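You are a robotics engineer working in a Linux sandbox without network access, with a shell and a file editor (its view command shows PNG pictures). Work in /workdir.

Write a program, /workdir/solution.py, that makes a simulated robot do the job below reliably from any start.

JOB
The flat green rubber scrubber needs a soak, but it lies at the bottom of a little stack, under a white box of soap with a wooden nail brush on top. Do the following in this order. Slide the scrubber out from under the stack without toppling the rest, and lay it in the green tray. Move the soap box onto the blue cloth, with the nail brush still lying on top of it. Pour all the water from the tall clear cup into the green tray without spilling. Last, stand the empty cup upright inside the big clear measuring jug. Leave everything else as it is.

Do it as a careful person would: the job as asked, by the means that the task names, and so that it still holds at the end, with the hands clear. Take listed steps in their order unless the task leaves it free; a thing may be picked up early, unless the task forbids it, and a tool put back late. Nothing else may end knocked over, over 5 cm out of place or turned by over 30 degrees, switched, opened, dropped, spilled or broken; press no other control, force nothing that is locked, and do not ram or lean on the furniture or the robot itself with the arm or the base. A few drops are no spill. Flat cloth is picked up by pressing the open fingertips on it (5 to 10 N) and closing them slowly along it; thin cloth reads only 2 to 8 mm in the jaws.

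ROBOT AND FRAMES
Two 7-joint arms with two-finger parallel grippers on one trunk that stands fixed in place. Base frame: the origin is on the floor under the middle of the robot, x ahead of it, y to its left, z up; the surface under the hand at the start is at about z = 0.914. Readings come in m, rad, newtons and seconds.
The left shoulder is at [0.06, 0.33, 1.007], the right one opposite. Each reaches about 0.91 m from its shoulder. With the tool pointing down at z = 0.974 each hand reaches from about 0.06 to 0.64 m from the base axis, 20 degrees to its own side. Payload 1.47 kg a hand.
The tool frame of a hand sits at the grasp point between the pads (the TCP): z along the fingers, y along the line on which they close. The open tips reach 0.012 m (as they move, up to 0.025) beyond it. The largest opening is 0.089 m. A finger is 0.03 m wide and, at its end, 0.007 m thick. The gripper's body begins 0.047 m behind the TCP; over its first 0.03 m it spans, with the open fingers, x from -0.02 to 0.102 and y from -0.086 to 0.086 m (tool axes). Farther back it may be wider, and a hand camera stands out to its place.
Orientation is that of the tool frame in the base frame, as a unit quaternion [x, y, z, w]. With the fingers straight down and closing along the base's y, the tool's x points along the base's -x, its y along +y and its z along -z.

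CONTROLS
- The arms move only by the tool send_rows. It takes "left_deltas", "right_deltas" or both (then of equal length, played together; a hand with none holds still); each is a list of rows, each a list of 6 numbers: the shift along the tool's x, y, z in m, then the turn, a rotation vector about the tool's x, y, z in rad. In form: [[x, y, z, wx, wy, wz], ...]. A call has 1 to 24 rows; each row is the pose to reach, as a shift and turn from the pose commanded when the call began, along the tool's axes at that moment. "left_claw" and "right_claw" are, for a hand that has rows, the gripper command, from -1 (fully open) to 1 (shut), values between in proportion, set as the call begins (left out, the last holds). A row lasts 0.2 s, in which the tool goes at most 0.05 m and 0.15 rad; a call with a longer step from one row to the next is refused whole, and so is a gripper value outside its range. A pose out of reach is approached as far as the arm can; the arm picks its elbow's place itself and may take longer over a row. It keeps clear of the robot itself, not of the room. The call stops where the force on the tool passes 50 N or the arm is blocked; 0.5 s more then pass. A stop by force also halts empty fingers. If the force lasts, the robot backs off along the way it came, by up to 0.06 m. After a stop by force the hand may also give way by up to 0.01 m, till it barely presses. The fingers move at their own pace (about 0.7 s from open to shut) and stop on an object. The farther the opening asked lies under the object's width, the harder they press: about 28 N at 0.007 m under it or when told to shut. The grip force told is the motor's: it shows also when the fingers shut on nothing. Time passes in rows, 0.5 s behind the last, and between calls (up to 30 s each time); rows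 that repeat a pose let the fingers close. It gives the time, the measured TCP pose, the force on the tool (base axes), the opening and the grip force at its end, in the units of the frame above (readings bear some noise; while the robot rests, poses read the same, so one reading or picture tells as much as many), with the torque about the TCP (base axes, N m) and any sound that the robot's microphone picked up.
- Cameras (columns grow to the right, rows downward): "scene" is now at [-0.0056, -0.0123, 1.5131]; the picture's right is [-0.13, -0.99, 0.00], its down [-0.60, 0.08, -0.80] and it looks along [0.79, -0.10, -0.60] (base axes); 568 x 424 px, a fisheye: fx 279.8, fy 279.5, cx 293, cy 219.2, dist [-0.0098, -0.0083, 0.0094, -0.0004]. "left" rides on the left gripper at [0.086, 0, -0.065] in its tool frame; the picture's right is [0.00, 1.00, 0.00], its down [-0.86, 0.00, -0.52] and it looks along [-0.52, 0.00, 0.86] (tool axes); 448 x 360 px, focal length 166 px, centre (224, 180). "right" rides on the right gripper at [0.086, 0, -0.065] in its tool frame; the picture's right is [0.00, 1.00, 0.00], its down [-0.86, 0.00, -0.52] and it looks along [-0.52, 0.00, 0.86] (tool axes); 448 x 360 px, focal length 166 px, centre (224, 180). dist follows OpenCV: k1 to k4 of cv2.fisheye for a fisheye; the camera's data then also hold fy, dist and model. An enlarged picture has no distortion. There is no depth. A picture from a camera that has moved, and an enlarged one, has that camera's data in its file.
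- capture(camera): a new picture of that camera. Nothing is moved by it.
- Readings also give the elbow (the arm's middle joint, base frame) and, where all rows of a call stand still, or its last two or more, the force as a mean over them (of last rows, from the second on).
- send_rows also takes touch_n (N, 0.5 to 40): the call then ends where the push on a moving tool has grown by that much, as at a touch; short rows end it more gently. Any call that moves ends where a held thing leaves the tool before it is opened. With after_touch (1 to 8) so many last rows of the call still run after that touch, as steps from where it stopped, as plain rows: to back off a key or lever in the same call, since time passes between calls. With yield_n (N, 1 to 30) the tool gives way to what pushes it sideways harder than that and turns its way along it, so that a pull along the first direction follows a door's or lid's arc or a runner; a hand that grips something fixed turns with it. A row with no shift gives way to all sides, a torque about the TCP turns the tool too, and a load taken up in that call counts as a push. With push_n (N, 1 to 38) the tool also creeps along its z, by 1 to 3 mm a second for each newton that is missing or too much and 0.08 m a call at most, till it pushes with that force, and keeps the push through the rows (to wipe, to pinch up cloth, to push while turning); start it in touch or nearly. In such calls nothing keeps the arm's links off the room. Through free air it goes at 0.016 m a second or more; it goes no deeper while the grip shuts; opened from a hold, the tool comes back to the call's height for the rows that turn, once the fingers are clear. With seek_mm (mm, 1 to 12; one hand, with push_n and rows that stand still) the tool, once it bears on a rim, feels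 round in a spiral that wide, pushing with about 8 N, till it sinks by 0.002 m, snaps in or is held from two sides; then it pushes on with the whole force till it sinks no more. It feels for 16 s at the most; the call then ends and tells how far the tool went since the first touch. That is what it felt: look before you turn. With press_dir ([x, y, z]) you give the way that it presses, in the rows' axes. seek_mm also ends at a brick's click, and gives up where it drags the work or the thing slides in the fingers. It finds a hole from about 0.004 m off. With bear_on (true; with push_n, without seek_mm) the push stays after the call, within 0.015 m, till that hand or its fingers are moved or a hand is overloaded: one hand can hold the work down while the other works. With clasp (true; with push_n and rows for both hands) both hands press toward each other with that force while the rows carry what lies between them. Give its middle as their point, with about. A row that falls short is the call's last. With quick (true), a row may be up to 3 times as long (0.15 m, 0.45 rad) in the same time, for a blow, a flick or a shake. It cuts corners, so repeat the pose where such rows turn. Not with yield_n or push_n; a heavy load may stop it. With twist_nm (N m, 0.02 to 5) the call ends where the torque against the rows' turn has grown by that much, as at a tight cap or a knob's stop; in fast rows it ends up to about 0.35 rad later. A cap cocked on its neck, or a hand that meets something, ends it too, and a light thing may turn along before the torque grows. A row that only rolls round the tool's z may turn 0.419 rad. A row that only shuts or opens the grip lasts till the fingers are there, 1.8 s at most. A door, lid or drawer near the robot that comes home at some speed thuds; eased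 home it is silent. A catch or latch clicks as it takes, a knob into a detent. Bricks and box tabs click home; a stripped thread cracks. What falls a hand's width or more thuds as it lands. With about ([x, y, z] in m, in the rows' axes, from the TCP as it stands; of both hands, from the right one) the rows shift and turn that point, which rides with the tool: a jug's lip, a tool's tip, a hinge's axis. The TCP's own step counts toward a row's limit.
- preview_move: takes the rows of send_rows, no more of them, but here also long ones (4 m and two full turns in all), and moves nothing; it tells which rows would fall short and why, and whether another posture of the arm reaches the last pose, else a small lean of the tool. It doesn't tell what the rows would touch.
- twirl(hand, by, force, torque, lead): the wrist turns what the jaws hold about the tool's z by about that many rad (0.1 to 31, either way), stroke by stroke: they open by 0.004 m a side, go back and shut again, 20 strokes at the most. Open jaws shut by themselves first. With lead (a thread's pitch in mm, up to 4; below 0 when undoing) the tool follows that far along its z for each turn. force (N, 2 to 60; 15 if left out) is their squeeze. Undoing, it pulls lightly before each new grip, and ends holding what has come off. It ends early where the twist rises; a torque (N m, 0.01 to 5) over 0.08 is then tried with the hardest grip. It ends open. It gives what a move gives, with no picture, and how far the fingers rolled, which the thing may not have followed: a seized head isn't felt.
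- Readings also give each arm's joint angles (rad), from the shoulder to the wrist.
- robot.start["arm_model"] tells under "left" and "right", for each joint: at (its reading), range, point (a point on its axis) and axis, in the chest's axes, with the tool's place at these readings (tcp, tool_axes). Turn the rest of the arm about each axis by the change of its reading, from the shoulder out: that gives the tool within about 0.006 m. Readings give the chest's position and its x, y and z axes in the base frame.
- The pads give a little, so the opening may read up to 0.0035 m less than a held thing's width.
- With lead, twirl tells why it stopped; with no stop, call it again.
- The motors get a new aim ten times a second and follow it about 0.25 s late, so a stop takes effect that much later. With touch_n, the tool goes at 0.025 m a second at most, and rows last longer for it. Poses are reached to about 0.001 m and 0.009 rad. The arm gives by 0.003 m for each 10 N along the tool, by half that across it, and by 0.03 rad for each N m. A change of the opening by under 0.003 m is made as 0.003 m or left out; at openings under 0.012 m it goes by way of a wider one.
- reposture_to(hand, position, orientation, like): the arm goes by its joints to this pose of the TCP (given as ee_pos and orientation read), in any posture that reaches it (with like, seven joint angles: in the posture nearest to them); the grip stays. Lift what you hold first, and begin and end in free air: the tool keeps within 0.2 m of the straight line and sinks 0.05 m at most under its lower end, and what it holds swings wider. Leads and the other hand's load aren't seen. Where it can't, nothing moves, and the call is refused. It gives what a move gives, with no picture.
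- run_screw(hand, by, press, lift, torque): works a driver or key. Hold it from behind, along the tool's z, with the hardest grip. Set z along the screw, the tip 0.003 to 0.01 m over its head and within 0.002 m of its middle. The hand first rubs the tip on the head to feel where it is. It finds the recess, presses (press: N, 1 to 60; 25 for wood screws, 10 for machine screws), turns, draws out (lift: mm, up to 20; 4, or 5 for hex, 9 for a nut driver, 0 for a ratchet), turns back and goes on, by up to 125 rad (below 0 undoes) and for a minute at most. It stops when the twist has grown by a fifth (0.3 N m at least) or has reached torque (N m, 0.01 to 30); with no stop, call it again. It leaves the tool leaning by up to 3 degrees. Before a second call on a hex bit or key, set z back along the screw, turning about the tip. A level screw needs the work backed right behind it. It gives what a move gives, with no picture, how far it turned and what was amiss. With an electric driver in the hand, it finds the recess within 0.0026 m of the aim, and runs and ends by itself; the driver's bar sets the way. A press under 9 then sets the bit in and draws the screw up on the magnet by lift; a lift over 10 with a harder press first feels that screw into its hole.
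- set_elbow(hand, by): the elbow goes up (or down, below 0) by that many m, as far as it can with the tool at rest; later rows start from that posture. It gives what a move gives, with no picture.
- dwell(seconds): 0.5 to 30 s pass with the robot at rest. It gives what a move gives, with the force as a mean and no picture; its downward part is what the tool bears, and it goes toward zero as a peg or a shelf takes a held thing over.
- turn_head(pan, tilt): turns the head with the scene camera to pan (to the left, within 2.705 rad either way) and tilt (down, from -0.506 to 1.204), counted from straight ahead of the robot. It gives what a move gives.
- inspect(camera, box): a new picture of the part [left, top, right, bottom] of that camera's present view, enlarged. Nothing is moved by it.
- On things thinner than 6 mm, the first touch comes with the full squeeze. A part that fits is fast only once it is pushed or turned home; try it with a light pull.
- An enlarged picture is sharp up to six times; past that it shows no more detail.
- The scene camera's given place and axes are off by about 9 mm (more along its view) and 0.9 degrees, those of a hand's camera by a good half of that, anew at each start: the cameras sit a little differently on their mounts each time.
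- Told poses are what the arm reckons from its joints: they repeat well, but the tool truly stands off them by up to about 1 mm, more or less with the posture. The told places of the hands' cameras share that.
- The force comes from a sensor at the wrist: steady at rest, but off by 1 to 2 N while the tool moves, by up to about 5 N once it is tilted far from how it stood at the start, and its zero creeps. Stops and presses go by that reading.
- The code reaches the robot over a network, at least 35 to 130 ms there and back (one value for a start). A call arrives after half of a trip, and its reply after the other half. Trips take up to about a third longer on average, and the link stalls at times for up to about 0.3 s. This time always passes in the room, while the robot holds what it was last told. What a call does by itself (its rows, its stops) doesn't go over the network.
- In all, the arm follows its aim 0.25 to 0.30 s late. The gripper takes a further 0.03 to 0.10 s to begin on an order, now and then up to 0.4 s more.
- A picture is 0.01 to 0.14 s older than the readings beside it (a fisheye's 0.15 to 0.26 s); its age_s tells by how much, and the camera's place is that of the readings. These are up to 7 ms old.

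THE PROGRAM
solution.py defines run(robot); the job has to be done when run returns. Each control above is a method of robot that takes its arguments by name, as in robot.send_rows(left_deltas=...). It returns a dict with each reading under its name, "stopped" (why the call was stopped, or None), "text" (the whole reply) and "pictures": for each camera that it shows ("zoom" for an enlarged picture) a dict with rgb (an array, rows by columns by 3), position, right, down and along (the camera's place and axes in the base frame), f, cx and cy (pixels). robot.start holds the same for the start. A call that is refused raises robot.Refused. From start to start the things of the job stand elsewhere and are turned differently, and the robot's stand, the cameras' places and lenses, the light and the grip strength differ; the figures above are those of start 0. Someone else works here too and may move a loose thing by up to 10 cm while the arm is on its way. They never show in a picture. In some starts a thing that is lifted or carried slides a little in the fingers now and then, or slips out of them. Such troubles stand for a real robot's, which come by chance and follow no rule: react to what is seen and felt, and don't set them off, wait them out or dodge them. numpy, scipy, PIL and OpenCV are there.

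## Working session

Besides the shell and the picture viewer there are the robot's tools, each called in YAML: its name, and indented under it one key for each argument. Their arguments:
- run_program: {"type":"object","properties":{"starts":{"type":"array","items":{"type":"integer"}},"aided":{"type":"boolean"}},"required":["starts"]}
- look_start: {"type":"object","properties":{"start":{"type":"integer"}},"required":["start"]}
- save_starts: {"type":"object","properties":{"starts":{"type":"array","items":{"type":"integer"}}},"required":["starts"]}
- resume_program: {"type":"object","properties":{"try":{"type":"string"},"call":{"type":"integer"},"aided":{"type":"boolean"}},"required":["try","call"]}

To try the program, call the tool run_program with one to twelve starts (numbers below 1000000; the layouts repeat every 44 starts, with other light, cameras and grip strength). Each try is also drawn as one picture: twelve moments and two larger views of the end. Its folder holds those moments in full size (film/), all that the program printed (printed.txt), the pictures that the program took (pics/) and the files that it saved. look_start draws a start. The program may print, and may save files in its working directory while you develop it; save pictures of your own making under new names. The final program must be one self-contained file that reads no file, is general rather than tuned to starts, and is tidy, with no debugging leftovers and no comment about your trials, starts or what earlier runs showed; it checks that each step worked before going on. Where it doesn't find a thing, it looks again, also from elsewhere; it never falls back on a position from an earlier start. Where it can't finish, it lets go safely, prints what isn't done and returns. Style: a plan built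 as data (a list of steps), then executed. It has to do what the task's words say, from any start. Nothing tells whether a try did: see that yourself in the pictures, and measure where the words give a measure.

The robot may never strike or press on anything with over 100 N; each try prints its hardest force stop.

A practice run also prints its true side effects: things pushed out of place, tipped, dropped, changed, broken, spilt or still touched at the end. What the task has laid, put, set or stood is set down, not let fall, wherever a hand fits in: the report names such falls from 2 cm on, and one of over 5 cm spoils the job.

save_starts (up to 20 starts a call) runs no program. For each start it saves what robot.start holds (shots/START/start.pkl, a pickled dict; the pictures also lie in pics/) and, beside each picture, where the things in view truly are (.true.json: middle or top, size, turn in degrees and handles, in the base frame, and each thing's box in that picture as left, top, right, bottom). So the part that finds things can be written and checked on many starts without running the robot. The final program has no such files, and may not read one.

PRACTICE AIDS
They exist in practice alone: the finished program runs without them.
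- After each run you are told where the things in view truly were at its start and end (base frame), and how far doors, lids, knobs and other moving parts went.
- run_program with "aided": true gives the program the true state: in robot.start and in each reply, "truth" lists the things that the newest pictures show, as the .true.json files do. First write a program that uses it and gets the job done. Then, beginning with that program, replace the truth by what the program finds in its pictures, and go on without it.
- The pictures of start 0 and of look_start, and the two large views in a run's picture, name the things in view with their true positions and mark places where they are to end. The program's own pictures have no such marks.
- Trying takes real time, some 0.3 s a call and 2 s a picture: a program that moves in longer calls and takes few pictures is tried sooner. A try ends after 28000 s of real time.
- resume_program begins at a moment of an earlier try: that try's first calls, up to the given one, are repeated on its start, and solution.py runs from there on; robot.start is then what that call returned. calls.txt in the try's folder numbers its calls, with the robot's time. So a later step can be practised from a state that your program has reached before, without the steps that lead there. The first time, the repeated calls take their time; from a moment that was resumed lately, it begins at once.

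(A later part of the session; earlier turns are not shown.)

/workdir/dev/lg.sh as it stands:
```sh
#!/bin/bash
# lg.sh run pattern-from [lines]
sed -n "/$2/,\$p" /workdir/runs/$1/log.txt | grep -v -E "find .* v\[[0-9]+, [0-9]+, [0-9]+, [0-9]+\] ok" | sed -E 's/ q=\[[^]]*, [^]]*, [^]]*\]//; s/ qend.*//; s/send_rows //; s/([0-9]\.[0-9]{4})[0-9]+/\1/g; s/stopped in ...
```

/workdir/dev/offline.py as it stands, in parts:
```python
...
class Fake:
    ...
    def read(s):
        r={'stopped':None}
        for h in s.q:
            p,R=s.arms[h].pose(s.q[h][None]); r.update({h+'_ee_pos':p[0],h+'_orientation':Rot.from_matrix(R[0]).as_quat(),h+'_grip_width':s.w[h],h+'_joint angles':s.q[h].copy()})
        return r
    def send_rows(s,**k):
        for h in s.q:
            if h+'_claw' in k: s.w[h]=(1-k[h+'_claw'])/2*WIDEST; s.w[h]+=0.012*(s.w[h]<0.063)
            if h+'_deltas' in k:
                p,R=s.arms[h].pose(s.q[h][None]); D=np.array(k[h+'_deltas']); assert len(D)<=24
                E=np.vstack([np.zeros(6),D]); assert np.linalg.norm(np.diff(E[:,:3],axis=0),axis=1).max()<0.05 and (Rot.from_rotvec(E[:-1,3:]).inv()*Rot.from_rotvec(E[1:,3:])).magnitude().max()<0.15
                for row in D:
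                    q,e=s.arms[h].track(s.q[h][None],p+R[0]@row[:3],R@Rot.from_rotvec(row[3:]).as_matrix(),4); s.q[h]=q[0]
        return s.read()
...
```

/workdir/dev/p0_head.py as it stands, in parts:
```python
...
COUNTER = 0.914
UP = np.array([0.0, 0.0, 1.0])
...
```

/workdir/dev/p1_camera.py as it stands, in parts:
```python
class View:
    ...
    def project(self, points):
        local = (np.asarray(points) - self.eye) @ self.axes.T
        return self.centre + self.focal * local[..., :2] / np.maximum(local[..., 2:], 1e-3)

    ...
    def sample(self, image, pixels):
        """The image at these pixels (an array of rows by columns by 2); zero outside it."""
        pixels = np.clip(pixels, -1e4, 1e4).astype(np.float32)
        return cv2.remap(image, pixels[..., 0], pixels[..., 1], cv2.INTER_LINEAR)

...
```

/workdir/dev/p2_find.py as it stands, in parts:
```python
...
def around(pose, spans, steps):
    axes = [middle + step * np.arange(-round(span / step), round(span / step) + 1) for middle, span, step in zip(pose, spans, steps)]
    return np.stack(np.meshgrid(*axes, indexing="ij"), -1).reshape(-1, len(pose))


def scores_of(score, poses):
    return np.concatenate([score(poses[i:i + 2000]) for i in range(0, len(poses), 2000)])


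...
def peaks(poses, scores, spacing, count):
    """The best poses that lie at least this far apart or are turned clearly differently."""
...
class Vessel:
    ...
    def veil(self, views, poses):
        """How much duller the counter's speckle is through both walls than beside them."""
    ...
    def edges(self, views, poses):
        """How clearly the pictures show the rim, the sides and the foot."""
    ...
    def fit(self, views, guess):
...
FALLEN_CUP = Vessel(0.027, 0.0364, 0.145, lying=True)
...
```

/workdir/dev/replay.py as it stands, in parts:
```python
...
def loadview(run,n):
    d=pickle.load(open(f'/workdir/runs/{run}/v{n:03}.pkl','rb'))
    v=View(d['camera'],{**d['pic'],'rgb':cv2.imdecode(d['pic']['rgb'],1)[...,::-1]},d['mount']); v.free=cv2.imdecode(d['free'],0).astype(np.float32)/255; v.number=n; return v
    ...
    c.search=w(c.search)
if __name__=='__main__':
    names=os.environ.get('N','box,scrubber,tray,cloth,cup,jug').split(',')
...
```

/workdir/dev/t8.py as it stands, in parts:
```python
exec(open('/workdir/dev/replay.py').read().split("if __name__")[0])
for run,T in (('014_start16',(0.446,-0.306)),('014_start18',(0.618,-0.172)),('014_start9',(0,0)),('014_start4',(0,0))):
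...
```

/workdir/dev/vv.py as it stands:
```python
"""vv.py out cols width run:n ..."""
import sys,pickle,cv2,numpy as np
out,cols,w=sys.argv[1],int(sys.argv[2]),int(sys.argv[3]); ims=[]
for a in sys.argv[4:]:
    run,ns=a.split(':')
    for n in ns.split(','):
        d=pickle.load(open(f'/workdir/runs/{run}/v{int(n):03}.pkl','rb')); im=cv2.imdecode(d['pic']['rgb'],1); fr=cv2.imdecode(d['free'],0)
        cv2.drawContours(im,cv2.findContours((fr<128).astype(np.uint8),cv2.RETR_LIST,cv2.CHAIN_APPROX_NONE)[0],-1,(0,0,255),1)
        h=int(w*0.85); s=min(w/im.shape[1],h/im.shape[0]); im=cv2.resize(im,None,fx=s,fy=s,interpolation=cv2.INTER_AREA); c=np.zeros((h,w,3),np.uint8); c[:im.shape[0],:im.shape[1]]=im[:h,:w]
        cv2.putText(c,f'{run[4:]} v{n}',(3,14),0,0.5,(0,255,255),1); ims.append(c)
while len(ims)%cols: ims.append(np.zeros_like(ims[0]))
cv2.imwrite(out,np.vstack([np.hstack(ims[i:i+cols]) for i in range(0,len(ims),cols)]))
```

run_program:
  starts: [14,16,18,5,10,11,12,15]
  aided: true

```text
start 14: the program ran to its end; ended at 676 s after 392 calls; force stops 0; side effects: none; picture: runs/021_start14/film.png
truly, at the start (base frame, m): silicone scrubber middle [0.55, -0.099, 0.921], turned -90.0 degrees; peg tray top [0.523, 0.121, 0.918], turned -11.0 degrees; soap box middle [0.559, -0.105, 0.944], turned -90.0 degrees; face cloth middle [0.781, 0.128, 0.917], its own corners [[0.646, 0.266, 0.918], [0.643, 0.004, 0.917], [0.908, -0.004, 0.916], [0.912, 0.259, 0.919]], 100% lying open; tall plastic cup middle [0.58, 0.591, 0.987], turned 74.0 degrees; peg tray middle [0.523, 0.121, 0.934], turned -11.0 degrees; jug top [0.434, -0.497, 0.918], turned -106.0 degrees; nail brush middle [0.559, -0.105, 0.978], turned -90.0 degrees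; striped sport socks middle [0.71, -0.1, 0.941]; striped sport socks middle [0.7, -0.22, 0.941]; measuring jug middle [0.43, -0.511, 0.986], turned -106.0 degrees
truly, at the end (base frame, m): silicone scrubber middle [0.522, 0.121, 0.925], turned -92.0 degrees; peg tray top [0.523, 0.121, 0.918], turned -11.0 degrees; soap box middle [0.755, 0.127, 0.936], turned -21.0 degrees; face cloth middle [0.781, 0.128, 0.917], its own corners [[0.646, 0.266, 0.918], [0.643, 0.004, 0.917], [0.908, -0.004, 0.916], [0.912, 0.259, 0.919]], 100% lying open; tall plastic cup middle [0.433, -0.496, 0.991], turned 12.0 degrees; peg tray middle [0.523, 0.121, 0.934], turned -11.0 degrees; jug top [0.434, -0.497, 0.918], turned -106.0 degrees; measuring jug middle [0.43, -0.511, 0.986], turned -106.0 degrees; worn sponge middle [0.674, -0.455, 0.925]; sink stopper middle [0.67, 0.33, 0.928], turned -90.0 degrees; sponge middle [0.71, 0.45, 0.93]; striped sport socks middle [0.7, -0.22, 0.941]; tumble dryer program dial middle [0.436, 0.407, 0.776], turned to 0.0 degrees (shut 0.0, open 315.0)
truly, parts that move: tumble dryer program dial turns from 0 (shut) to 315 (open) degrees: 0 at the start, 0 to 0 on the way, 0 at the end; tumble dryer water tank slides from 0 (shut) to 200 (open) mm: 0 at the start, 0 to 0 on the way, 0 at the end; top drawer slides from 0 (shut) to 420 (open) mm: 0 at the start, 0 to 0 on the way, 0 at the end; kitchen scale tare button slides from 0 (shut) to 2 (open) mm: -0 at the start, -0 to -0 on the way, -0 at the end; tumble dryer start button slides from 0 (shut) to 2 (open) mm: -0 at the start, -0 to -0 on the way, -0 at the end; tumble dryer power button slides from 0 (shut) to 2 (open) mm: -0 at the start, -0 to -0 on the way, -0 at the end; spray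 bottle trigger turns from 0 (shut) to 20 (open) degrees: -0 at the start, -0 to -0 on the way, -0 at the end; washer start button slides from 0 (shut) to 3 (open) mm: -0 at the start, -0 to -0 on the way, -0 at the end
lay the scrubber in the tray: stopped in row 9 (right hand): the held thing left the tool; the commanded pose is now the measured one
stand the cup in the jug: stopped in row 10 (right hand): the held thing left the tool; the commanded pose is now the measured one
The job is done.

start 16: the program ran to its end; ended at 525 s after 298 calls; force stops 0; side effects: none; picture: runs/021_start16/film.png
truly, at the start (base frame, m): silicone scrubber middle [0.5, -0.099, 0.921], turned -90.0 degrees; peg tray top [0.4, 0.203, 0.918], turned 80.0 degrees; soap box middle [0.509, -0.105, 0.944], turned -90.0 degrees; face cloth middle [0.731, 0.128, 0.917], its own corners [[0.596, 0.266, 0.918], [0.593, 0.004, 0.917], [0.858, -0.004, 0.916], [0.862, 0.259, 0.919]], 100% lying open; tall plastic cup middle [0.402, 0.537, 0.987], turned 169.0 degrees; peg tray middle [0.4, 0.203, 0.934], turned 80.0 degrees; jug top [0.404, -0.442, 0.918], turned 72.0 degrees; nail brush middle [0.509, -0.105, 0.978], turned -90.0 degrees
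truly, at the end (base frame, m): silicone scrubber middle [0.399, 0.204, 0.925], turned -110.0 degrees; peg tray top [0.4, 0.203, 0.918], turned 80.0 degrees; soap box middle [0.71, 0.126, 0.936], turned -43.0 degrees; face cloth middle [0.731, 0.128, 0.917], its own corners [[0.596, 0.266, 0.918], [0.593, 0.004, 0.917], [0.858, -0.004, 0.916], [0.862, 0.259, 0.919]], 100% lying open; tall plastic cup middle [0.405, -0.443, 0.991], turned 152.0 degrees; peg tray middle [0.4, 0.203, 0.934], turned 80.0 degrees; jug top [0.404, -0.443, 0.918], turned 72.0 degrees; measuring jug middle [0.409, -0.429, 0.986], turned 72.0 degrees; worn sponge middle [0.624, -0.455, 0.925]; sponge middle [0.66, 0.45, 0.93]; sink stopper middle [0.62, 0.33, 0.928], turned -90.0 degrees; striped sport socks middle [0.65, -0.22, 0.941]; powder scoop middle [0.77, -0.4, 0.935], turned -10.0 degrees; scrubbing brush middle [0.79, 0.433, 0.956], turned -82.0 degrees; tumble dryer program dial middle [0.386, 0.407, 0.776], turned to 0.0 degrees (shut 0.0, open 315.0)
truly, parts that move: tumble dryer program dial turns from 0 (shut) to 315 (open) degrees: 0 at the start, 0 to 0 on the way, 0 at the end; top drawer slides from 0 (shut) to 420 (open) mm: 0 at the start, 0 to 0 on the way, 0 at the end; kitchen scale tare button slides from 0 (shut) to 2 (open) mm: -0 at the start, -0 to -0 on the way, -0 at the end; tumble dryer power button slides from 0 (shut) to 2 (open) mm: -0 at the start, -0 to -0 on the way, -0 at the end; tumble dryer start button slides from 0 (shut) to 2 (open) mm: -0 at the start, -0 to -0 on the way, -0 at the end; tumble dryer water tank slides from 0 (shut) to 200 (open) mm: 0 at the start, 0 to 0 on the way, 0 at the end; spray bottle trigger turns from 0 (shut) to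 20 (open) degrees: -0 at the start, -0 to -0 on the way, -0 at the end; washer start button slides from 0 (shut) to 3 (open) mm: -0 at the start, -0 to -0 on the way, -0 at the end
lay the scrubber in the tray: stopped in row 11 (right hand): the held thing left the tool; the commanded pose is now the measured one
The job is done.

start 18: the program ran to its end; ended at 590 s after 333 calls; force stops 0; side effects: none; picture: runs/021_start18/film.png
truly, at the start (base frame, m): silicone scrubber middle [0.55, -0.149, 0.921], turned -90.0 degrees; peg tray top [0.432, 0.131, 0.918], turned 87.0 degrees; soap box middle [0.559, -0.155, 0.944], turned -90.0 degrees; face cloth middle [0.781, 0.078, 0.917], its own corners [[0.646, 0.216, 0.918], [0.643, -0.047, 0.917], [0.908, -0.054, 0.916], [0.912, 0.208, 0.919]], 100% lying open; tall plastic cup middle [0.46, 0.506, 0.987], turned -156.0 degrees; peg tray middle [0.432, 0.131, 0.934], turned 87.0 degrees; jug top [0.551, -0.314, 0.918], turned -139.0 degrees; nail brush middle [0.559, -0.155, 0.978], turned -90.0 degrees; measuring jug middle [0.54, -0.324, 0.986], turned -139.0 degrees; sink stopper middle [0.67, 0.28, 0.928], turned -90.0 degrees
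truly, at the end (base frame, m): silicone scrubber middle [0.432, 0.131, 0.925], turned -91.0 degrees; peg tray top [0.432, 0.131, 0.918], turned 87.0 degrees; soap box middle [0.73, 0.076, 0.936], turned -15.0 degrees; face cloth middle [0.781, 0.078, 0.917], its own corners [[0.646, 0.216, 0.918], [0.643, -0.047, 0.917], [0.908, -0.054, 0.916], [0.912, 0.208, 0.919]], 100% lying open; tall plastic cup middle [0.551, -0.312, 0.991], turned 129.0 degrees; peg tray middle [0.432, 0.131, 0.934], turned 87.0 degrees; jug top [0.551, -0.313, 0.918], turned -139.0 degrees; measuring jug middle [0.54, -0.323, 0.986], turned -139.0 degrees; worn sponge middle [0.674, -0.505, 0.925]; sponge middle [0.71, 0.4, 0.93]; sink stopper middle [0.67, 0.28, 0.928], turned -90.0 degrees; striped sport socks middle [0.7, -0.27, 0.941]
truly, parts that move: tumble dryer program dial turns from 0 (shut) to 315 (open) degrees: 0 at the start, 0 to 0 on the way, 0 at the end; tumble dryer water tank slides from 0 (shut) to 200 (open) mm: 0 at the start, 0 to 0 on the way, 0 at the end; top drawer slides from 0 (shut) to 420 (open) mm: 0 at the start, 0 to 0 on the way, 0 at the end; kitchen scale tare button slides from 0 (shut) to 2 (open) mm: -0 at the start, -0 to -0 on the way, -0 at the end; middle drawer slides from 0 (shut) to 420 (open) mm: 0 at the start, 0 to 0 on the way, 0 at the end; tumble dryer start button slides from 0 (shut) to 2 (open) mm: -0 at the start, -0 to -0 on the way, -0 at the end; tumble dryer power button slides from 0 (shut) to 2 (open) mm: -0 at the start, -0 to -0 on the way, -0 at the end; spray bottle trigger turns from 0 (shut) to 20 (open) degrees: -0 at the start, -0 to -0 on the way, -0 at the end
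move the soap box with the brush onto the cloth: stopped in row 5 (left hand): the held thing left the tool; the commanded pose is now the measured one
The job is done.

start 5: the program ran to its end; ended at 473 s after 267 calls; force stops 0; side effects: none; picture: runs/021_start5/film.png
truly, at the start (base frame, m): silicone scrubber middle [0.5, -0.149, 0.921], turned -90.0 degrees; peg tray top [0.44, 0.121, 0.918], turned 29.0 degrees; soap box middle [0.509, -0.155, 0.944], turned -90.0 degrees; face cloth middle [0.731, 0.078, 0.917], its own corners [[0.596, 0.216, 0.918], [0.593, -0.047, 0.917], [0.858, -0.054, 0.916], [0.862, 0.208, 0.919]], 100% lying open; tall plastic cup middle [0.384, 0.46, 0.987], turned 138.0 degrees; peg tray middle [0.44, 0.121, 0.934], turned 29.0 degrees; jug top [0.46, -0.453, 0.918], turned 58.0 degrees; nail brush middle [0.509, -0.155, 0.978], turned -90.0 degrees; striped sport socks middle [0.66, -0.15, 0.941]; measuring jug middle [0.468, -0.441, 0.986], turned 58.0 degrees; striped sport socks middle [0.65, -0.27, 0.941]
truly, at the end (base frame, m): silicone scrubber middle [0.44, 0.121, 0.925], turned -91.0 degrees; peg tray top [0.44, 0.121, 0.918], turned 29.0 degrees; soap box middle [0.735, 0.077, 0.936], turned -18.0 degrees; face cloth middle [0.731, 0.078, 0.917], its own corners [[0.596, 0.216, 0.918], [0.593, -0.047, 0.917], [0.858, -0.054, 0.916], [0.862, 0.208, 0.919]], 100% lying open; tall plastic cup middle [0.463, -0.457, 0.991], turned 113.0 degrees; peg tray middle [0.44, 0.121, 0.934], turned 29.0 degrees; jug top [0.46, -0.455, 0.918], turned 57.0 degrees; measuring jug middle [0.468, -0.443, 0.986], turned 57.0 degrees; worn sponge middle [0.624, -0.505, 0.925]; sponge middle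 [0.66, 0.4, 0.93]; sink stopper middle [0.62, 0.28, 0.928], turned -90.0 degrees; striped sport socks middle [0.65, -0.27, 0.941]; powder scoop middle [0.77, -0.45, 0.935], turned -10.0 degrees; scrubbing brush middle [0.79, 0.383, 0.956], turned -82.0 degrees
truly, parts that move: tumble dryer program dial turns from 0 (shut) to 315 (open) degrees: 0 at the start, 0 to 0 on the way, 0 at the end; tumble dryer water tank slides from 0 (shut) to 200 (open) mm: 0 at the start, 0 to 0 on the way, 0 at the end; top drawer slides from 0 (shut) to 420 (open) mm: 0 at the start, 0 to 0 on the way, 0 at the end; kitchen scale tare button slides from 0 (shut) to 2 (open) mm: -0 at the start, -0 to -0 on the way, -0 at the end; tumble dryer start button slides from 0 (shut) to 2 (open) mm: -0 at the start, -0 to -0 on the way, -0 at the end; tumble dryer power button slides from 0 (shut) to 2 (open) mm: -0 at the start, -0 to -0 on the way, -0 at the end; spray bottle trigger turns from 0 (shut) to 20 (open) degrees: -0 at the start, -0 to -0 on the way, -0 at the end
The job is done.

start 10: the program ran to its end; ended at 909 s after 530 calls; force stops 0; side effects: rinse cup tipped; picture: runs/021_start10/film.png
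truly, at the start (base frame, m): silicone scrubber middle [0.55, -0.149, 0.921], turned -90.0 degrees; peg tray top [0.5, 0.117, 0.918], turned 73.0 degrees; soap box middle [0.559, -0.155, 0.944], turned -90.0 degrees; face cloth middle [0.781, 0.078, 0.917], its own corners [[0.646, 0.216, 0.918], [0.643, -0.046, 0.917], [0.908, -0.054, 0.916], [0.912, 0.209, 0.919]], 100% lying open; tall plastic cup middle [0.485, 0.327, 0.987], turned 136.0 degrees; peg tray middle [0.5, 0.117, 0.934], turned 73.0 degrees; jug top [0.462, -0.442, 0.918], turned 12.0 degrees; nail brush middle [0.559, -0.155, 0.978], turned -90.0 degrees
truly, at the end (base frame, m): silicone scrubber middle [0.503, 0.116, 0.925], turned -91.0 degrees; peg tray top [0.5, 0.117, 0.918], turned 73.0 degrees; soap box middle [0.732, 0.075, 0.936], turned -12.0 degrees; face cloth middle [0.781, 0.078, 0.917], its own corners [[0.646, 0.216, 0.918], [0.643, -0.046, 0.917], [0.908, -0.054, 0.916], [0.912, 0.209, 0.919]], 100% lying open; tall plastic cup middle [0.526, -0.316, 0.946], turned 175.0 degrees; peg tray middle [0.5, 0.117, 0.934], turned 73.0 degrees; jug top [0.463, -0.444, 0.918], turned 15.0 degrees; measuring jug middle [0.478, -0.44, 0.986], turned 15.0 degrees; worn sponge middle [0.674, -0.505, 0.925]; sponge middle [0.71, 0.4, 0.93]; sink stopper middle [0.67, 0.28, 0.928], turned -90.0 degrees; striped sport socks middle [0.7, -0.27, 0.941]
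truly, parts that move: tumble dryer program dial turns from 0 (shut) to 315 (open) degrees: 0 at the start, 0 to 0 on the way, 0 at the end; tumble dryer water tank slides from 0 (shut) to 200 (open) mm: 0 at the start, 0 to 0 on the way, 0 at the end; top drawer slides from 0 (shut) to 420 (open) mm: 0 at the start, 0 to 0 on the way, 0 at the end; kitchen scale tare button slides from 0 (shut) to 2 (open) mm: -0 at the start, -0 to -0 on the way, -0 at the end; middle drawer slides from 0 (shut) to 420 (open) mm: 0 at the start, 0 to 0 on the way, 0 at the end; tumble dryer start button slides from 0 (shut) to 2 (open) mm: -0 at the start, -0 to -0 on the way, -0 at the end; tumble dryer power button slides from 0 (shut) to 2 (open) mm: -0 at the start, -0 to -0 on the way, -0 at the end; spray bottle trigger turns from 0 (shut) to 20 (open) degrees: -0 at the start, -0 to -0 on the way, -0 at the end
pour the water into the tray: stopped in row 11 (left hand): the held thing left the tool; the commanded pose is now the measured one
stand the cup in the jug: stopped in row 10 (right hand): the held thing left the tool; the commanded pose is now the measured one
stand the cup in the jug: the right hand met something
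stand the cup in the jug: the right hand met something
stand the cup in the jug: the right hand met something
stand the cup in the jug: the right hand met something
stand the cup in the jug: the right hand met something
Not done: stand the cup in the jug

start 11: the program ran to its end; ended at 700 s after 406 calls; force stops 0; side effects: none; picture: runs/021_start11/film.png
truly, at the start (base frame, m): silicone scrubber middle [0.5, -0.149, 0.921], turned -90.0 degrees; peg tray top [0.434, 0.193, 0.918], turned 133.0 degrees; soap box middle [0.509, -0.155, 0.944], turned -90.0 degrees; face cloth middle [0.731, 0.078, 0.917], its own corners [[0.596, 0.216, 0.918], [0.593, -0.047, 0.917], [0.858, -0.054, 0.916], [0.862, 0.208, 0.919]], 100% lying open; tall plastic cup middle [0.552, 0.416, 0.987], turned 78.0 degrees; peg tray middle [0.434, 0.193, 0.934], turned 133.0 degrees; jug top [0.487, -0.484, 0.918], turned -84.0 degrees; nail brush middle [0.509, -0.155, 0.978], turned -90.0 degrees; sink stopper middle [0.62, 0.28, 0.928], turned -90.0 degrees
truly, at the end (base frame, m): silicone scrubber middle [0.434, 0.193, 0.925], turned -96.0 degrees; peg tray top [0.434, 0.193, 0.918], turned 133.0 degrees; soap box middle [0.734, 0.076, 0.936], turned -10.0 degrees; face cloth middle [0.731, 0.078, 0.917], its own corners [[0.596, 0.216, 0.918], [0.593, -0.047, 0.917], [0.858, -0.054, 0.916], [0.862, 0.208, 0.919]], 100% lying open; tall plastic cup middle [0.552, 0.416, 0.987], turned 78.0 degrees; peg tray middle [0.434, 0.193, 0.934], turned 133.0 degrees; jug top [0.487, -0.484, 0.918], turned -84.0 degrees; measuring jug middle [0.488, -0.499, 0.986], turned -84.0 degrees; worn sponge middle [0.624, -0.505, 0.925]; sponge middle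 [0.66, 0.4, 0.93]; sink stopper middle [0.62, 0.28, 0.928], turned -90.0 degrees; striped sport socks middle [0.65, -0.27, 0.941]; powder scoop middle [0.77, -0.45, 0.935], turned -10.0 degrees; scrubbing brush middle [0.79, 0.383, 0.956], turned -82.0 degrees
truly, parts that move: tumble dryer program dial turns from 0 (shut) to 315 (open) degrees: 0 at the start, 0 to 0 on the way, 0 at the end; tumble dryer water tank slides from 0 (shut) to 200 (open) mm: 0 at the start, 0 to 0 on the way, 0 at the end; top drawer slides from 0 (shut) to 420 (open) mm: 0 at the start, 0 to 0 on the way, 0 at the end; kitchen scale tare button slides from 0 (shut) to 2 (open) mm: -0 at the start, -0 to -0 on the way, -0 at the end; tumble dryer start button slides from 0 (shut) to 2 (open) mm: -0 at the start, -0 to -0 on the way, -0 at the end; tumble dryer power button slides from 0 (shut) to 2 (open) mm: -0 at the start, -0 to -0 on the way, -0 at the end; spray bottle trigger turns from 0 (shut) to 20 (open) degrees: -0 at the start, -0 to -0 on the way, -0 at the end
lay the scrubber in the tray: stopped in row 7 (right hand): the held thing left the tool; the commanded pose is now the measured one
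lay the scrubber in the tray: stopped in row 11 (right hand): the held thing left the tool; the commanded pose is now the measured one
pour the water into the tray: the cup is no longer to be seen
pour the water into the tray: the cup is no longer to be seen
pour the water into the tray: the cup is no longer to be seen
pour the water into the tray: the cup is no longer to be seen
pour the water into the tray: the cup is no longer to be seen
pour the water into the tray: the cup is no longer to be seen
Not done: pour the water into the tray; stand the cup in the jug

start 12: the program ran to its end; ended at 481 s after 271 calls; force stops 0; side effects: none; picture: runs/021_start12/film.png
truly, at the start (base frame, m): silicone scrubber middle [0.5, -0.149, 0.921], turned -90.0 degrees; peg tray top [0.415, 0.123, 0.918], turned -145.0 degrees; soap box middle [0.509, -0.155, 0.944], turned -90.0 degrees; face cloth middle [0.731, 0.078, 0.917], its own corners [[0.596, 0.216, 0.918], [0.593, -0.046, 0.917], [0.858, -0.054, 0.916], [0.862, 0.209, 0.919]], 100% lying open; tall plastic cup middle [0.439, 0.382, 0.987], turned -143.0 degrees; peg tray middle [0.415, 0.123, 0.934], turned -145.0 degrees; jug top [0.434, -0.536, 0.918], turned 9.0 degrees; nail brush middle [0.509, -0.155, 0.978], turned -90.0 degrees; sink stopper middle [0.62, 0.28, 0.928], turned -90.0 degrees
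truly, at the end (base frame, m): silicone scrubber middle [0.415, 0.123, 0.925], turned -91.0 degrees; peg tray top [0.415, 0.123, 0.918], turned -145.0 degrees; soap box middle [0.732, 0.076, 0.936], turned -13.0 degrees; face cloth middle [0.731, 0.078, 0.917], its own corners [[0.596, 0.216, 0.918], [0.593, -0.046, 0.917], [0.858, -0.054, 0.916], [0.862, 0.209, 0.919]], 100% lying open; tall plastic cup middle [0.434, -0.533, 0.991], turned -165.0 degrees; peg tray middle [0.415, 0.123, 0.934], turned -145.0 degrees; jug top [0.434, -0.535, 0.918], turned 9.0 degrees; measuring jug middle [0.448, -0.532, 0.986], turned 9.0 degrees; worn sponge middle [0.624, -0.505, 0.925]; sponge middle [0.66, 0.4, 0.93]; sink stopper middle [0.62, 0.28, 0.928], turned -90.0 degrees; striped sport socks middle [0.65, -0.27, 0.941]; powder scoop middle [0.77, -0.45, 0.935], turned -10.0 degrees; scrubbing brush middle [0.79, 0.383, 0.956], turned -82.0 degrees
truly, parts that move: tumble dryer program dial turns from 0 (shut) to 315 (open) degrees: 0 at the start, 0 to 0 on the way, 0 at the end; tumble dryer water tank slides from 0 (shut) to 200 (open) mm: 0 at the start, 0 to 0 on the way, 0 at the end; top drawer slides from 0 (shut) to 420 (open) mm: 0 at the start, 0 to 0 on the way, 0 at the end; kitchen scale tare button slides from 0 (shut) to 2 (open) mm: -0 at the start, -0 to -0 on the way, -0 at the end; tumble dryer start button slides from 0 (shut) to 2 (open) mm: -0 at the start, -0 to -0 on the way, -0 at the end; tumble dryer power button slides from 0 (shut) to 2 (open) mm: -0 at the start, -0 to -0 on the way, -0 at the end; spray bottle trigger turns from 0 (shut) to 20 (open) degrees: -0 at the start, -0 to -0 on the way, -0 at the end
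The job is done.

start 15: the program ran to its end; ended at 755 s after 436 calls; force stops 0; side effects: rinse cup tipped; picture: runs/021_start15/film.png
truly, at the start (base frame, m): silicone scrubber middle [0.5, -0.149, 0.921], turned -90.0 degrees; peg tray top [0.465, 0.151, 0.918], turned -86.0 degrees; soap box middle [0.509, -0.155, 0.944], turned -90.0 degrees; face cloth middle [0.731, 0.078, 0.917], its own corners [[0.596, 0.216, 0.918], [0.593, -0.046, 0.917], [0.858, -0.054, 0.916], [0.862, 0.209, 0.919]], 100% lying open; tall plastic cup middle [0.52, 0.39, 0.987], turned -60.0 degrees; peg tray middle [0.465, 0.151, 0.934], turned -86.0 degrees; jug top [0.443, -0.533, 0.918], turned -24.0 degrees; nail brush middle [0.509, -0.155, 0.978], turned -90.0 degrees; sink stopper middle [0.62, 0.28, 0.928], turned -90.0 degrees; striped sport socks middle [0.66, -0.15, 0.941]; striped sport socks middle [0.65, -0.27, 0.941]
truly, at the end (base frame, m): silicone scrubber middle [0.464, 0.152, 0.925], turned -90.0 degrees; peg tray top [0.465, 0.151, 0.918], turned -86.0 degrees; soap box middle [0.734, 0.078, 0.936], turned -21.0 degrees; face cloth middle [0.731, 0.078, 0.917], its own corners [[0.596, 0.216, 0.918], [0.593, -0.046, 0.917], [0.858, -0.054, 0.916], [0.862, 0.209, 0.919]], 100% lying open; tall plastic cup middle [0.346, -0.35, 0.946], turned 13.0 degrees; peg tray middle [0.465, 0.151, 0.934], turned -86.0 degrees; jug top [0.443, -0.533, 0.918], turned -24.0 degrees; measuring jug middle [0.456, -0.539, 0.986], turned -24.0 degrees; worn sponge middle [0.624, -0.505, 0.925]; sponge middle [0.66, 0.4, 0.93]; sink stopper middle [0.62, 0.28, 0.928], turned -90.0 degrees; striped sport socks middle [0.652, -0.271, 0.941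]; powder scoop middle [0.77, -0.45, 0.935], turned -10.0 degrees; scrubbing brush middle [0.79, 0.383, 0.956], turned -82.0 degrees
truly, parts that move: tumble dryer program dial turns from 0 (shut) to 315 (open) degrees: 0 at the start, 0 to 0 on the way, 0 at the end; tumble dryer water tank slides from 0 (shut) to 200 (open) mm: 0 at the start, 0 to 0 on the way, 0 at the end; top drawer slides from 0 (shut) to 420 (open) mm: 0 at the start, 0 to 0 on the way, 0 at the end; kitchen scale tare button slides from 0 (shut) to 2 (open) mm: -0 at the start, -0 to -0 on the way, -0 at the end; tumble dryer start button slides from 0 (shut) to 2 (open) mm: -0 at the start, -0 to -0 on the way, -0 at the end; tumble dryer power button slides from 0 (shut) to 2 (open) mm: -0 at the start, -0 to -0 on the way, -0 at the end; spray bottle trigger turns from 0 (shut) to 20 (open) degrees: -0 at the start, -0 to -0 on the way, -0 at the end
stand the cup in the jug: stopped in row 17 (right hand): the held thing left the tool; the commanded pose is now the measured one
stand the cup in the jug: stopped in row 7 (right hand): the held thing left the tool; the commanded pose is now the measured one
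stand the cup in the jug: the cup is not to be seen
stand the cup in the jug: the cup is not to be seen
stand the cup in the jug: the cup is not to be seen
stand the cup in the jug: the cup is not to be seen
Not done: stand the cup in the jug
```

```bash
cd /workdir; for s in 14 16 18 5 10 11 12 15; do echo "--- $s"; grep -E "STEP|~~|TROUBLE|left the tool|PLANFAIL|rim" runs/021_start$s/log.txt | sed -E 's/ q=\[[^]]*\]//; s/send_rows //; s/stopped in row/STOP/; s/: the held thing.*/ OUT/' | grep -v "TROUBLE STOP" | cut -c1-120 | awk '!/STEP/{if(h)print h; h=""; print} /STEP/{h=substr($0,1,24)}' | head -24; done
```

```text
--- 14
== STEP lay the scrubber
  ~~ slid scrubber by [0.001, -0.008, -0.078] tilt 0.0 at z 0.921 call 116
116 t=196.0 right 9r at [0.452, -0.1072, 1.0166] F[-0.6, 0.1, -0.1] w=0.0481 STOP 9 (right hand) OUT
== STEP move the soap bo
  ~~ slid soap by [-0.0, 0.0, -0.007] tilt 0.0 at z 1.003 call 187
== STEP stand the cup in
  ~~ slid cup by [0.099, 0.139, -0.226] tilt 82.0 at z 0.951 call 275
275 t=475.8 right 24r at [0.4951, -0.2107, 1.2293] F[-0.4, 0.3, 0.2] w=0.0596 STOP 10 (right hand) OUT
  ~~ truth cup [0.592, -0.071, 0.951, 217.0, 82.0] -> [0.586, -0.076, 0.946, 222.0, 86.0]
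  rim [(103, 0.57), (104, 0.51)]
  rim [(127, 0.61), (128, 0.52)]
  rim [(143, 1.09), (144, 1.29)]
--- 16
== STEP lay the scrubber
  ~~ slid scrubber by [0.01, -0.052, -0.079] tilt 0.0 at z 0.921 call 117
117 t=200.9 right 24r at [0.397, 0.0226, 1.0171] F[-0.1, -0.5, -0.3] w=0.0477 STOP 11 (right hand) OUT
== STEP stand the cup in
  rim [(105, 1.2), (106, 1.4)]
--- 18
== STEP move the soap bo
  !! TROUBLE no clear way for the left hand
  PLANFAIL left Job.pick.<locals>.route_for leg 3 {'reach': '0.17/0.001', 'stretch': '0.03/0.011', 'handle': '0.83/0.060
  !! TROUBLE no clear way for the right hand
  PLANFAIL right Job.pick.<locals>.route_for leg 4 {'reach': '0.33/0.002', 'range': '0.94/1.052', 'stretch': '0.54/0.581
  ~~ slid soap by [0.0, 0.001, -0.057] tilt 0.0 at z 0.931 call 193
193 t=336.7 left 7r at [0.4835, -0.1146, 1.0029] F[0.0, 0.4, 0.3] w=0.0496 STOP 5 (left hand) OUT
  ~~ slid soap by [-0.0, 0.0, -0.005] tilt 1.0 at z 1.005 call 223
== STEP pour the water i
  ~~ slid cup by [-0.0, -0.001, -0.013] tilt 1.0 at z 1.053 call 263
== STEP stand the cup in
  rim [(117, 1.45), (118, 1.26)]
--- 5
== STEP stand the cup in
  rim [(93, 0.98), (94, 1.5)]
--- 10
== STEP move the soap bo
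  !! TROUBLE no clear way for the left hand
  PLANFAIL left Job.pick.<locals>.route_for leg 1 {'reach': '0.00/-0.006', 'stretch': '0.00/-0.005'}
  !! TROUBLE no clear way for the right hand
  PLANFAIL right Job.pick.<locals>.route_for leg 4 {'reach': '0.00/-0.026', 'range': '0.82/0.716', 'stretch': '0.40/0.18
  ~~ slid soap by [-0.0, 0.0, -0.005] tilt 0.0 at z 0.931 call 160
== STEP pour the water i
  ~~ slid cup by [0.001, -0.002, 0.006] tilt 1.0 at z 1.082 call 242
  ~~ slid cup by [0.0, -0.001, 0.006] tilt 1.0 at z 1.079 call 246
  ~~ slid cup by [0.008, -0.015, 0.076] tilt 13.0 at z 1.099 call 249
249 t=430.5 left 24r at [0.5105, -0.1138, 1.026] F[-0.1, -0.5, -2.1] w=0.0555 STOP 11 (left hand) OUT
  ~~ truth cup [0.523, -0.138, 1.099, 210.0, 13.0] -> [0.512, -0.118, 0.987, 210.0, 1.0]
== STEP stand the cup in
  ~~ slid cup by [0.03, -0.093, -0.229] tilt 86.0 at z 0.947 call 280
280 t=475.4 right 24r at [0.4969, -0.224, 1.2289] F[-0.1, 0.2, 0.3] w=0.06 STOP 10 (right hand) OUT
  rim [(103, 0.56), (104, 0.46)]
  !! TROUBLE the right hand met something
  rim [(125, 0.51), (126, 0.49)]
  !! TROUBLE the right hand met something
  rim [(147, 0.52), (148, 0.49)]
  !! TROUBLE the right hand met something
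  rim [(169, 0.57), (170, 0.48)]
  !! TROUBLE the right hand met something
  rim [(191, 0.54), (192, 0.49)]
--- 11
== STEP lay the scrubber
  ~~ slid scrubber by [-0.007, -0.048, -0.079] tilt 0.0 at z 0.921 call 117
117 t=201.9 right 24r at [0.406, -0.0968, 1.0167] F[0.4, -0.1, 0.8] w=0.0483 STOP 7 (right hand) OUT
  ~~ slid scrubber by [0.001, -0.045, -0.079] tilt 0.0 at z 0.921 call 148
148 t=248.2 right 24r at [0.4084, -0.0148, 1.0177] F[0.2, -0.3, 0.7] w=0.0483 STOP 11 (right hand) OUT
== STEP pour the water i
  !! TROUBLE the cup is no longer to be seen
  !! TROUBLE the cup is no longer to be seen
  !! TROUBLE the cup is no longer to be seen
  !! TROUBLE the cup is no longer to be seen
  !! TROUBLE the cup is no longer to be seen
  !! TROUBLE the cup is no longer to be seen
--- 12
== STEP stand the cup in
  rim [(94, 0.96), (95, 1.16)]
--- 15
== STEP stand the cup in
  ~~ slid cup by [0.071, -0.066, -0.228] tilt 85.0 at z 0.948 call 245
245 t=425.2 right 17r at [0.4638, -0.1217, 1.2277] F[-0.1, 0.1, -0.5] w=0.0599 STOP 17 (right hand) OUT
  ~~ truth cup [0.532, -0.188, 0.948, -39.0, 85.0] -> [0.527, -0.183, 0.946, -40.0, 86.0]
  rim [(91, 0.54), (92, 0.51)]
  ~~ slid cup by [-0.0, -0.057, -0.08] tilt 86.0 at z 0.946 call 300
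300 t=520.5 right 7r at [0.539, -0.194, 1.0345] F[0.2, 0.1, -0.3] w=0.054 STOP 7 (right hand) OUT
  ~~ truth cup [0.527, -0.24, 0.946, 115.0, 86.0] -> [0.437, -0.307, 0.946, -66.0, 86.0]
  ~~ truth cup [0.437, -0.307, 0.946, -66.0, 86.0] -> [0.376, -0.338, 0.946, -60.0, 86.0]
  ~~ truth cup [0.376, -0.338, 0.946, -60.0, 86.0] -> [0.346, -0.35, 0.946, 103.0, 86.0]
  rim [(115, 0.54), (116, 0.43)]
  !! TROUBLE the cup is not to be seen
  rim [(131, 0.55), (132, 0.44)]
  !! TROUBLE the cup is not to be seen
  rim [(147, 0.53), (148, 0.46)]
  !! TROUBLE the cup is not to be seen
  rim [(163, 0.55), (164, 0.42)]
  !! TROUBLE the cup is not to be seen
  rim [(179, 0.55), (180, 0.44)]
```

```bash
cd /workdir; dev/lg.sh 021_start11 "STEP pour" 14 | cut -c1-150; grep -m3 "find cup" runs/021_start11/log.txt | cut -c1-150; echo; dev/lg.sh 021_start10 "find fallen" 16| cut -c1-150; echo; grep "find fallen" runs/021_start15/log.txt | tail -5 | cut -c1-170
```

```text
== STEP pour the water into the tray
  plan left pick [[40.0, 20], [0.0, 1]] c=0.58 614/1980 12.5s {'cup': 0.012}
239 t=411.5 reposture_to left 0r at [0.4895, 0.3621, 1.174] F[-0.1, -0.1, -0.7] w=0.0885 
  find cup v[89, 90] ok [0.554, 0.415, 0.0] q=[np.float64(0.54)] err [1.6, -0.8] 0.0 0.4s
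243 t=415.8 left 9r at [0.49, 0.3623, 1.0289] F[-0.1, -0.3, -0.5] w=0.0885 
  find cup v[91, 92] ok [0.554, 0.415, 0.0] q=[np.float64(0.75)] err [1.6, -0.8] 0.0 0.5s
247 t=420.2 left 9r at [0.5101, 0.3796, 1.0202] F[-0.2, -0.4, -0.7] w=0.0885 
  find cup v[93, 94] ok [0.554, 0.415, 0.0] q=[np.float64(0.73)] err [1.6, -0.8] 0.0 0.4s
251 t=424.6 left 9r at [0.5305, 0.3958, 1.01] F[-0.1, -0.3, -0.4] w=0.0885 
  find cup v[95, 96] NOT FOUND [0.553, 0.414, 0.0] q=[np.float64(0.46), np.float64(0.46)] err [1.2, -1.6] 0.0 1.1s
255 t=430.5 right 13r at [0.4504, -0.4393, 1.2201] F[-0.3, -0.9, -0.2] w=0.0889 
258 t=435.1 right 13r at [0.4504, -0.4404, 1.2205] F[0.1, -0.6, -0.2] w=0.0889 
  find cup v[95, 96, 97] NOT FOUND [0.553, 0.414, 0.0] q=[np.float64(0.46), np.float64(0.46)] err [1.2, -1.6] 0.0 1.2s
  !! TROUBLE the cup is no longer to be seen
  find cup v[7, 8, 9, 10] ok [0.553, 0.415, 0.0] q=[np.float64(0.78)] err [1.2, -1.2] 0.0 6.5s
  find cup v[11, 12, 13, 14] ok [0.553, 0.415, 0.0] q=[np.float64(0.78)] err [0.8, -1.2] 0.0 1.5s
  find cup v[33, 34, 35, 36] ok [0.553, 0.415, 0.0] q=[np.float64(0.78)] err [0.8, -1.2] 0.0 2.8s

  find fallen cup v[105, 106, 107, 108, 109, 110, 111, 112, 113, 114] ok [0.526, -0.316, 282.005] q=[np.float64(0.7)] err [-0.5, -0.3] 0.0 8.0s
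  plan right pick [[8, 0], [0, 35.0]] c=4.30 68/1100 2.5s {'jug': 0.006, 'handle': -0.034}
316 t=535.1 reposture_to right 0r at [0.529, -0.3341, 1.1732] F[0.0, 0.1, 0.0] w=0.0887 
  find fallen cup v[115, 116] ok [0.526, -0.316, -78.495] q=[np.float64(0.91)] err [0.0, -0.3] 0.0 3.0s
320 t=541.7 right 9r at [0.5291, -0.335, 1.0337] F[-0.1, 0.1, -0.1] w=0.0887 
  find fallen cup v[117, 118] ok [0.526, -0.316, -77.995] q=[np.float64(0.81)] err [0.0, -0.3] 0.0 3.1s
324 t=548.3 right 9r at [0.5289, -0.3327, 1.0063] F[0.0, 0.2, 0.1] w=0.0887 
  find fallen cup v[119, 120] ok [0.526, -0.316, -78.495] q=[np.float64(0.77)] err [-0.5, -0.3] 0.0 2.9s
328 t=554.3 right 9r at [0.5294, -0.3319, 0.9932] F[-0.1, 0.6, 2.1] w=0.0887 STOP 7 (right hand): touch
  !! TROUBLE the right hand met something
  plan right withdraw [0.08, 0.6] c=2.26 9/9 0.0s {'jug': 0.02, 'handle': -0.018}
329 t=556.9 right 10r at [0.5296, -0.3377, 1.0728] F[0.2, 0.2, -0.3] w=0.0887 
330 t=558.5 right 5r at [0.5297, -0.3388, 1.174] F[0.3, 0.2, 0.0] w=0.0887 
331 t=561.0 reposture_to right 0r at [0.4493, -0.4402, 1.2196] F[0.3, 0.5, 0.1] w=0.0887 
  find cup v[121, 122, 123, 124] NOT FOUND [0.632, -0.128, 0.0] q=[np.float64(0.37)] err [106.0, 188.4] 0.0 1.2s
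  rim [(125, 0.51), (126, 0.49)]

  find fallen cup v[109, 110] ok [0.528, -0.183, -42.853] q=[np.float64(0.68)] err [1.4, -0.4] 0.0 2.9s
  find fallen cup v[117, 118, 119, 120, 121, 122, 123, 124, 125, 126] NOT FOUND [0.855, 0.715, 183.0] q=[np.float64(0.33), np.float64(0.54)] err [509.0, 1065.0] 0.0 23.8s
  find fallen cup v[133, 134, 135, 136, 137, 138, 139, 140, 141, 142] NOT FOUND [0.855, 0.715, 183.0] q=[np.float64(0.56)] err [509.0, 1065.5] 0.0 14.7s
  find fallen cup v[149, 150, 151, 152, 153, 154, 155, 156, 157, 158] NOT FOUND [0.882, 0.717, 183.5] q=[np.float64(0.5)] err [536.0, 1067.0] 0.0 14.3s
  find fallen cup v[165, 166, 167, 168, 169, 170, 171, 172, 173, 174] NOT FOUND [0.881, 0.717, 184.0] q=[np.float64(0.52)] err [534.5, 1067.0] 0.0 14.7s
```

```bash
cd /workdir; python3 dev/vv.py tmp/a.png 4 450 021_start11:89,95,96,97 021_start10:119,120 021_start15:121,125
```

```text
(no output)
```

View /workdir/tmp/a.png

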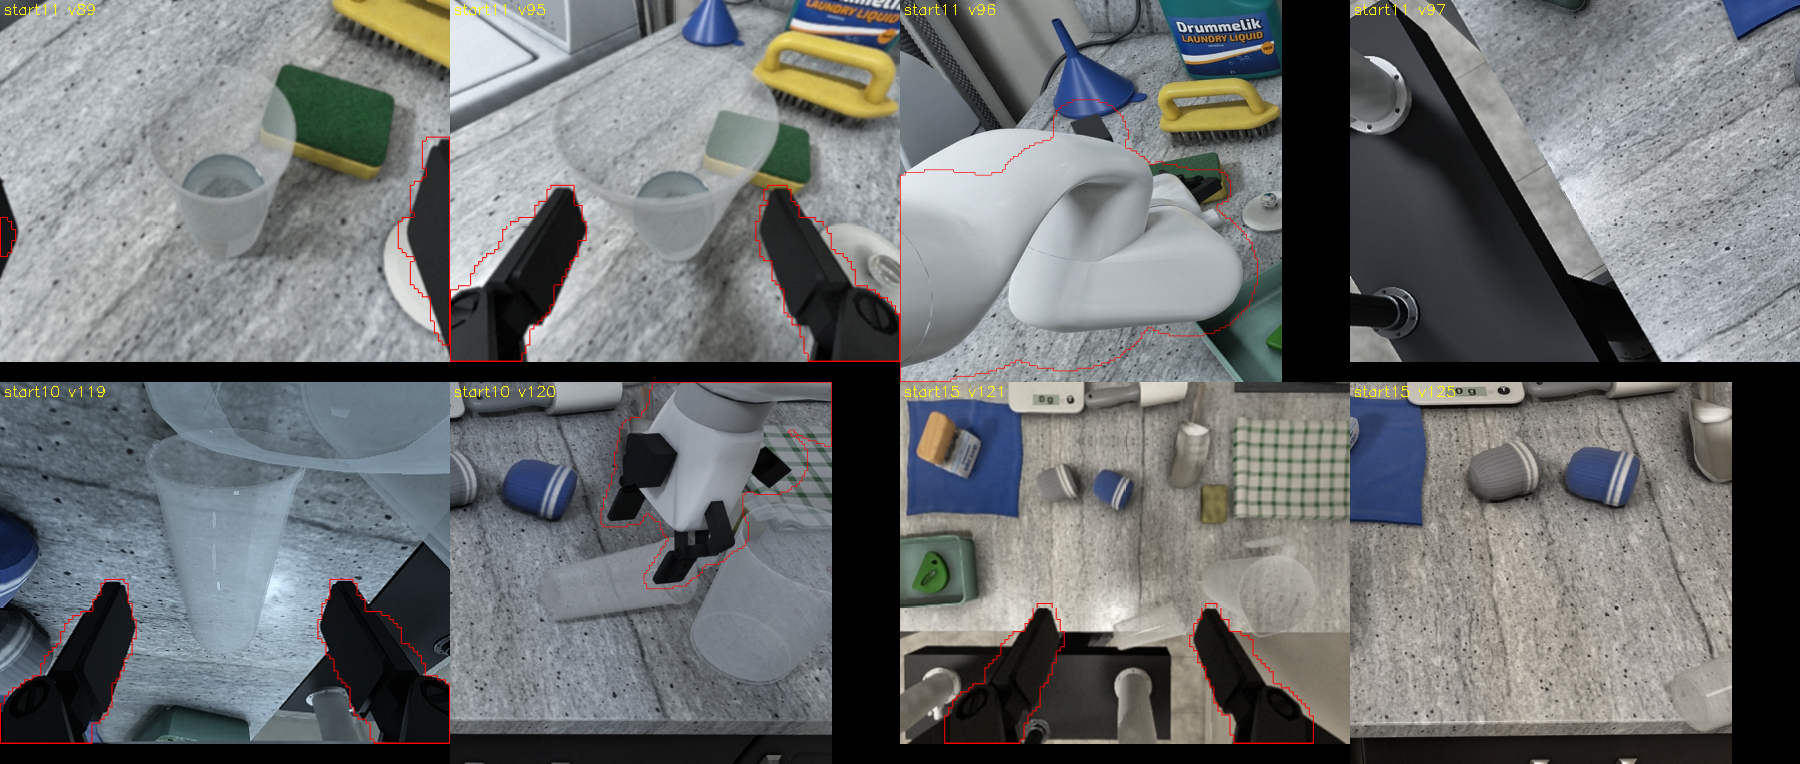

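```bash
cd /workdir; cat > dev/t10.py <<'E'
exec(open('/workdir/dev/replay.py').read().split("if __name__")[0])
CASES=(('021_start15',range(117,127),(0.346,-0.35,13-90),(0.443,-0.533)),('021_start15',range(133,143),(0.346,-0.35,13-90),(0.443,-0.533)),)
for run,ns,T,j in CASES:
    V=[loadview(run,n) for n in ns]; t=time.time()
    for yaw in (103,-77):
        p,q=FALLEN_CUP.fit(V,np.array([*T[:2],yaw])); print(np.round(p,3),round(q,2),[ (v.number,round(FALLEN_CUP.edges([v],p[None])[0],2),round(FALLEN_CUP.veil([v],p[None])[0],2)) for v in V if v.sample(v.free,v.project(np.array([[[*T[:2],COUNTER+.03]]])))[0,0]>0], FALLEN_CUP.veil(V,p[None]))
    places=around((0.56,0,0),(0.3,0.72,0),(0.01,0.01,1)); places=places[np.linalg.norm(places[:,:2]-j,axis=1)>0.08]
    places = (places[::3, None] + np.outer(np.arange(0, 360, 20), UP)).reshape(-1, 3)
    sc=scores_of(partial(FALLEN_CUP.veil, V), places)
    for g in peaks(places,sc,0.04,14): print('   ',np.round(g,3),np.round(FALLEN_CUP.veil(V,g[None]),2))
    break
E
python3 dev/t10.py | sed 's/np.float64//g'; python3 dev/vv.py tmp/a.png 3 560 021_start15:120,121,122,125,126,119
```

```text
[ 0.347 -0.354 96.   ] 0.4 [(120, (0.64), (0.03)), (121, (0.7), (0.04)), (122, (0.83), (0.12)), (126, (0.32), (0.3))] [0.18512768]
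[  0.346  -0.35  -70.   ] 0.6 [(120, (0.98), (0.12)), (121, (1.08), (0.14)), (122, (0.82), (0.09)), (126, (0.75), (0.57))] [0.29254968]
    [ 0.86  0.72 20.  ] [0.5]
    [ 0.69  0.71 40.  ] [0.38]
    [ 6.5e-01 -9.0e-02  1.0e+02] [0.37]
    [ 0.26  0.57 80.  ] [0.37]
    [ 0.85  0.67 40.  ] [0.37]
    [  0.66  -0.46 220.  ] [0.35]
    [ 8.6e-01 -6.0e-02  3.2e+02] [0.35]
    [ 0.67 -0.47 60.  ] [0.34]
    [ 0.66 -0.46 40.  ] [0.33]
    [  0.69  -0.43 120.  ] [0.33]
    [  0.66  -0.46 200.  ] [0.33]
    [ 0.86  0.72 40.  ] [0.33]
    [ 8.4e-01 -7.0e-02  3.4e+02] [0.32]
    [  0.66  -0.43 160.  ] [0.32]
```

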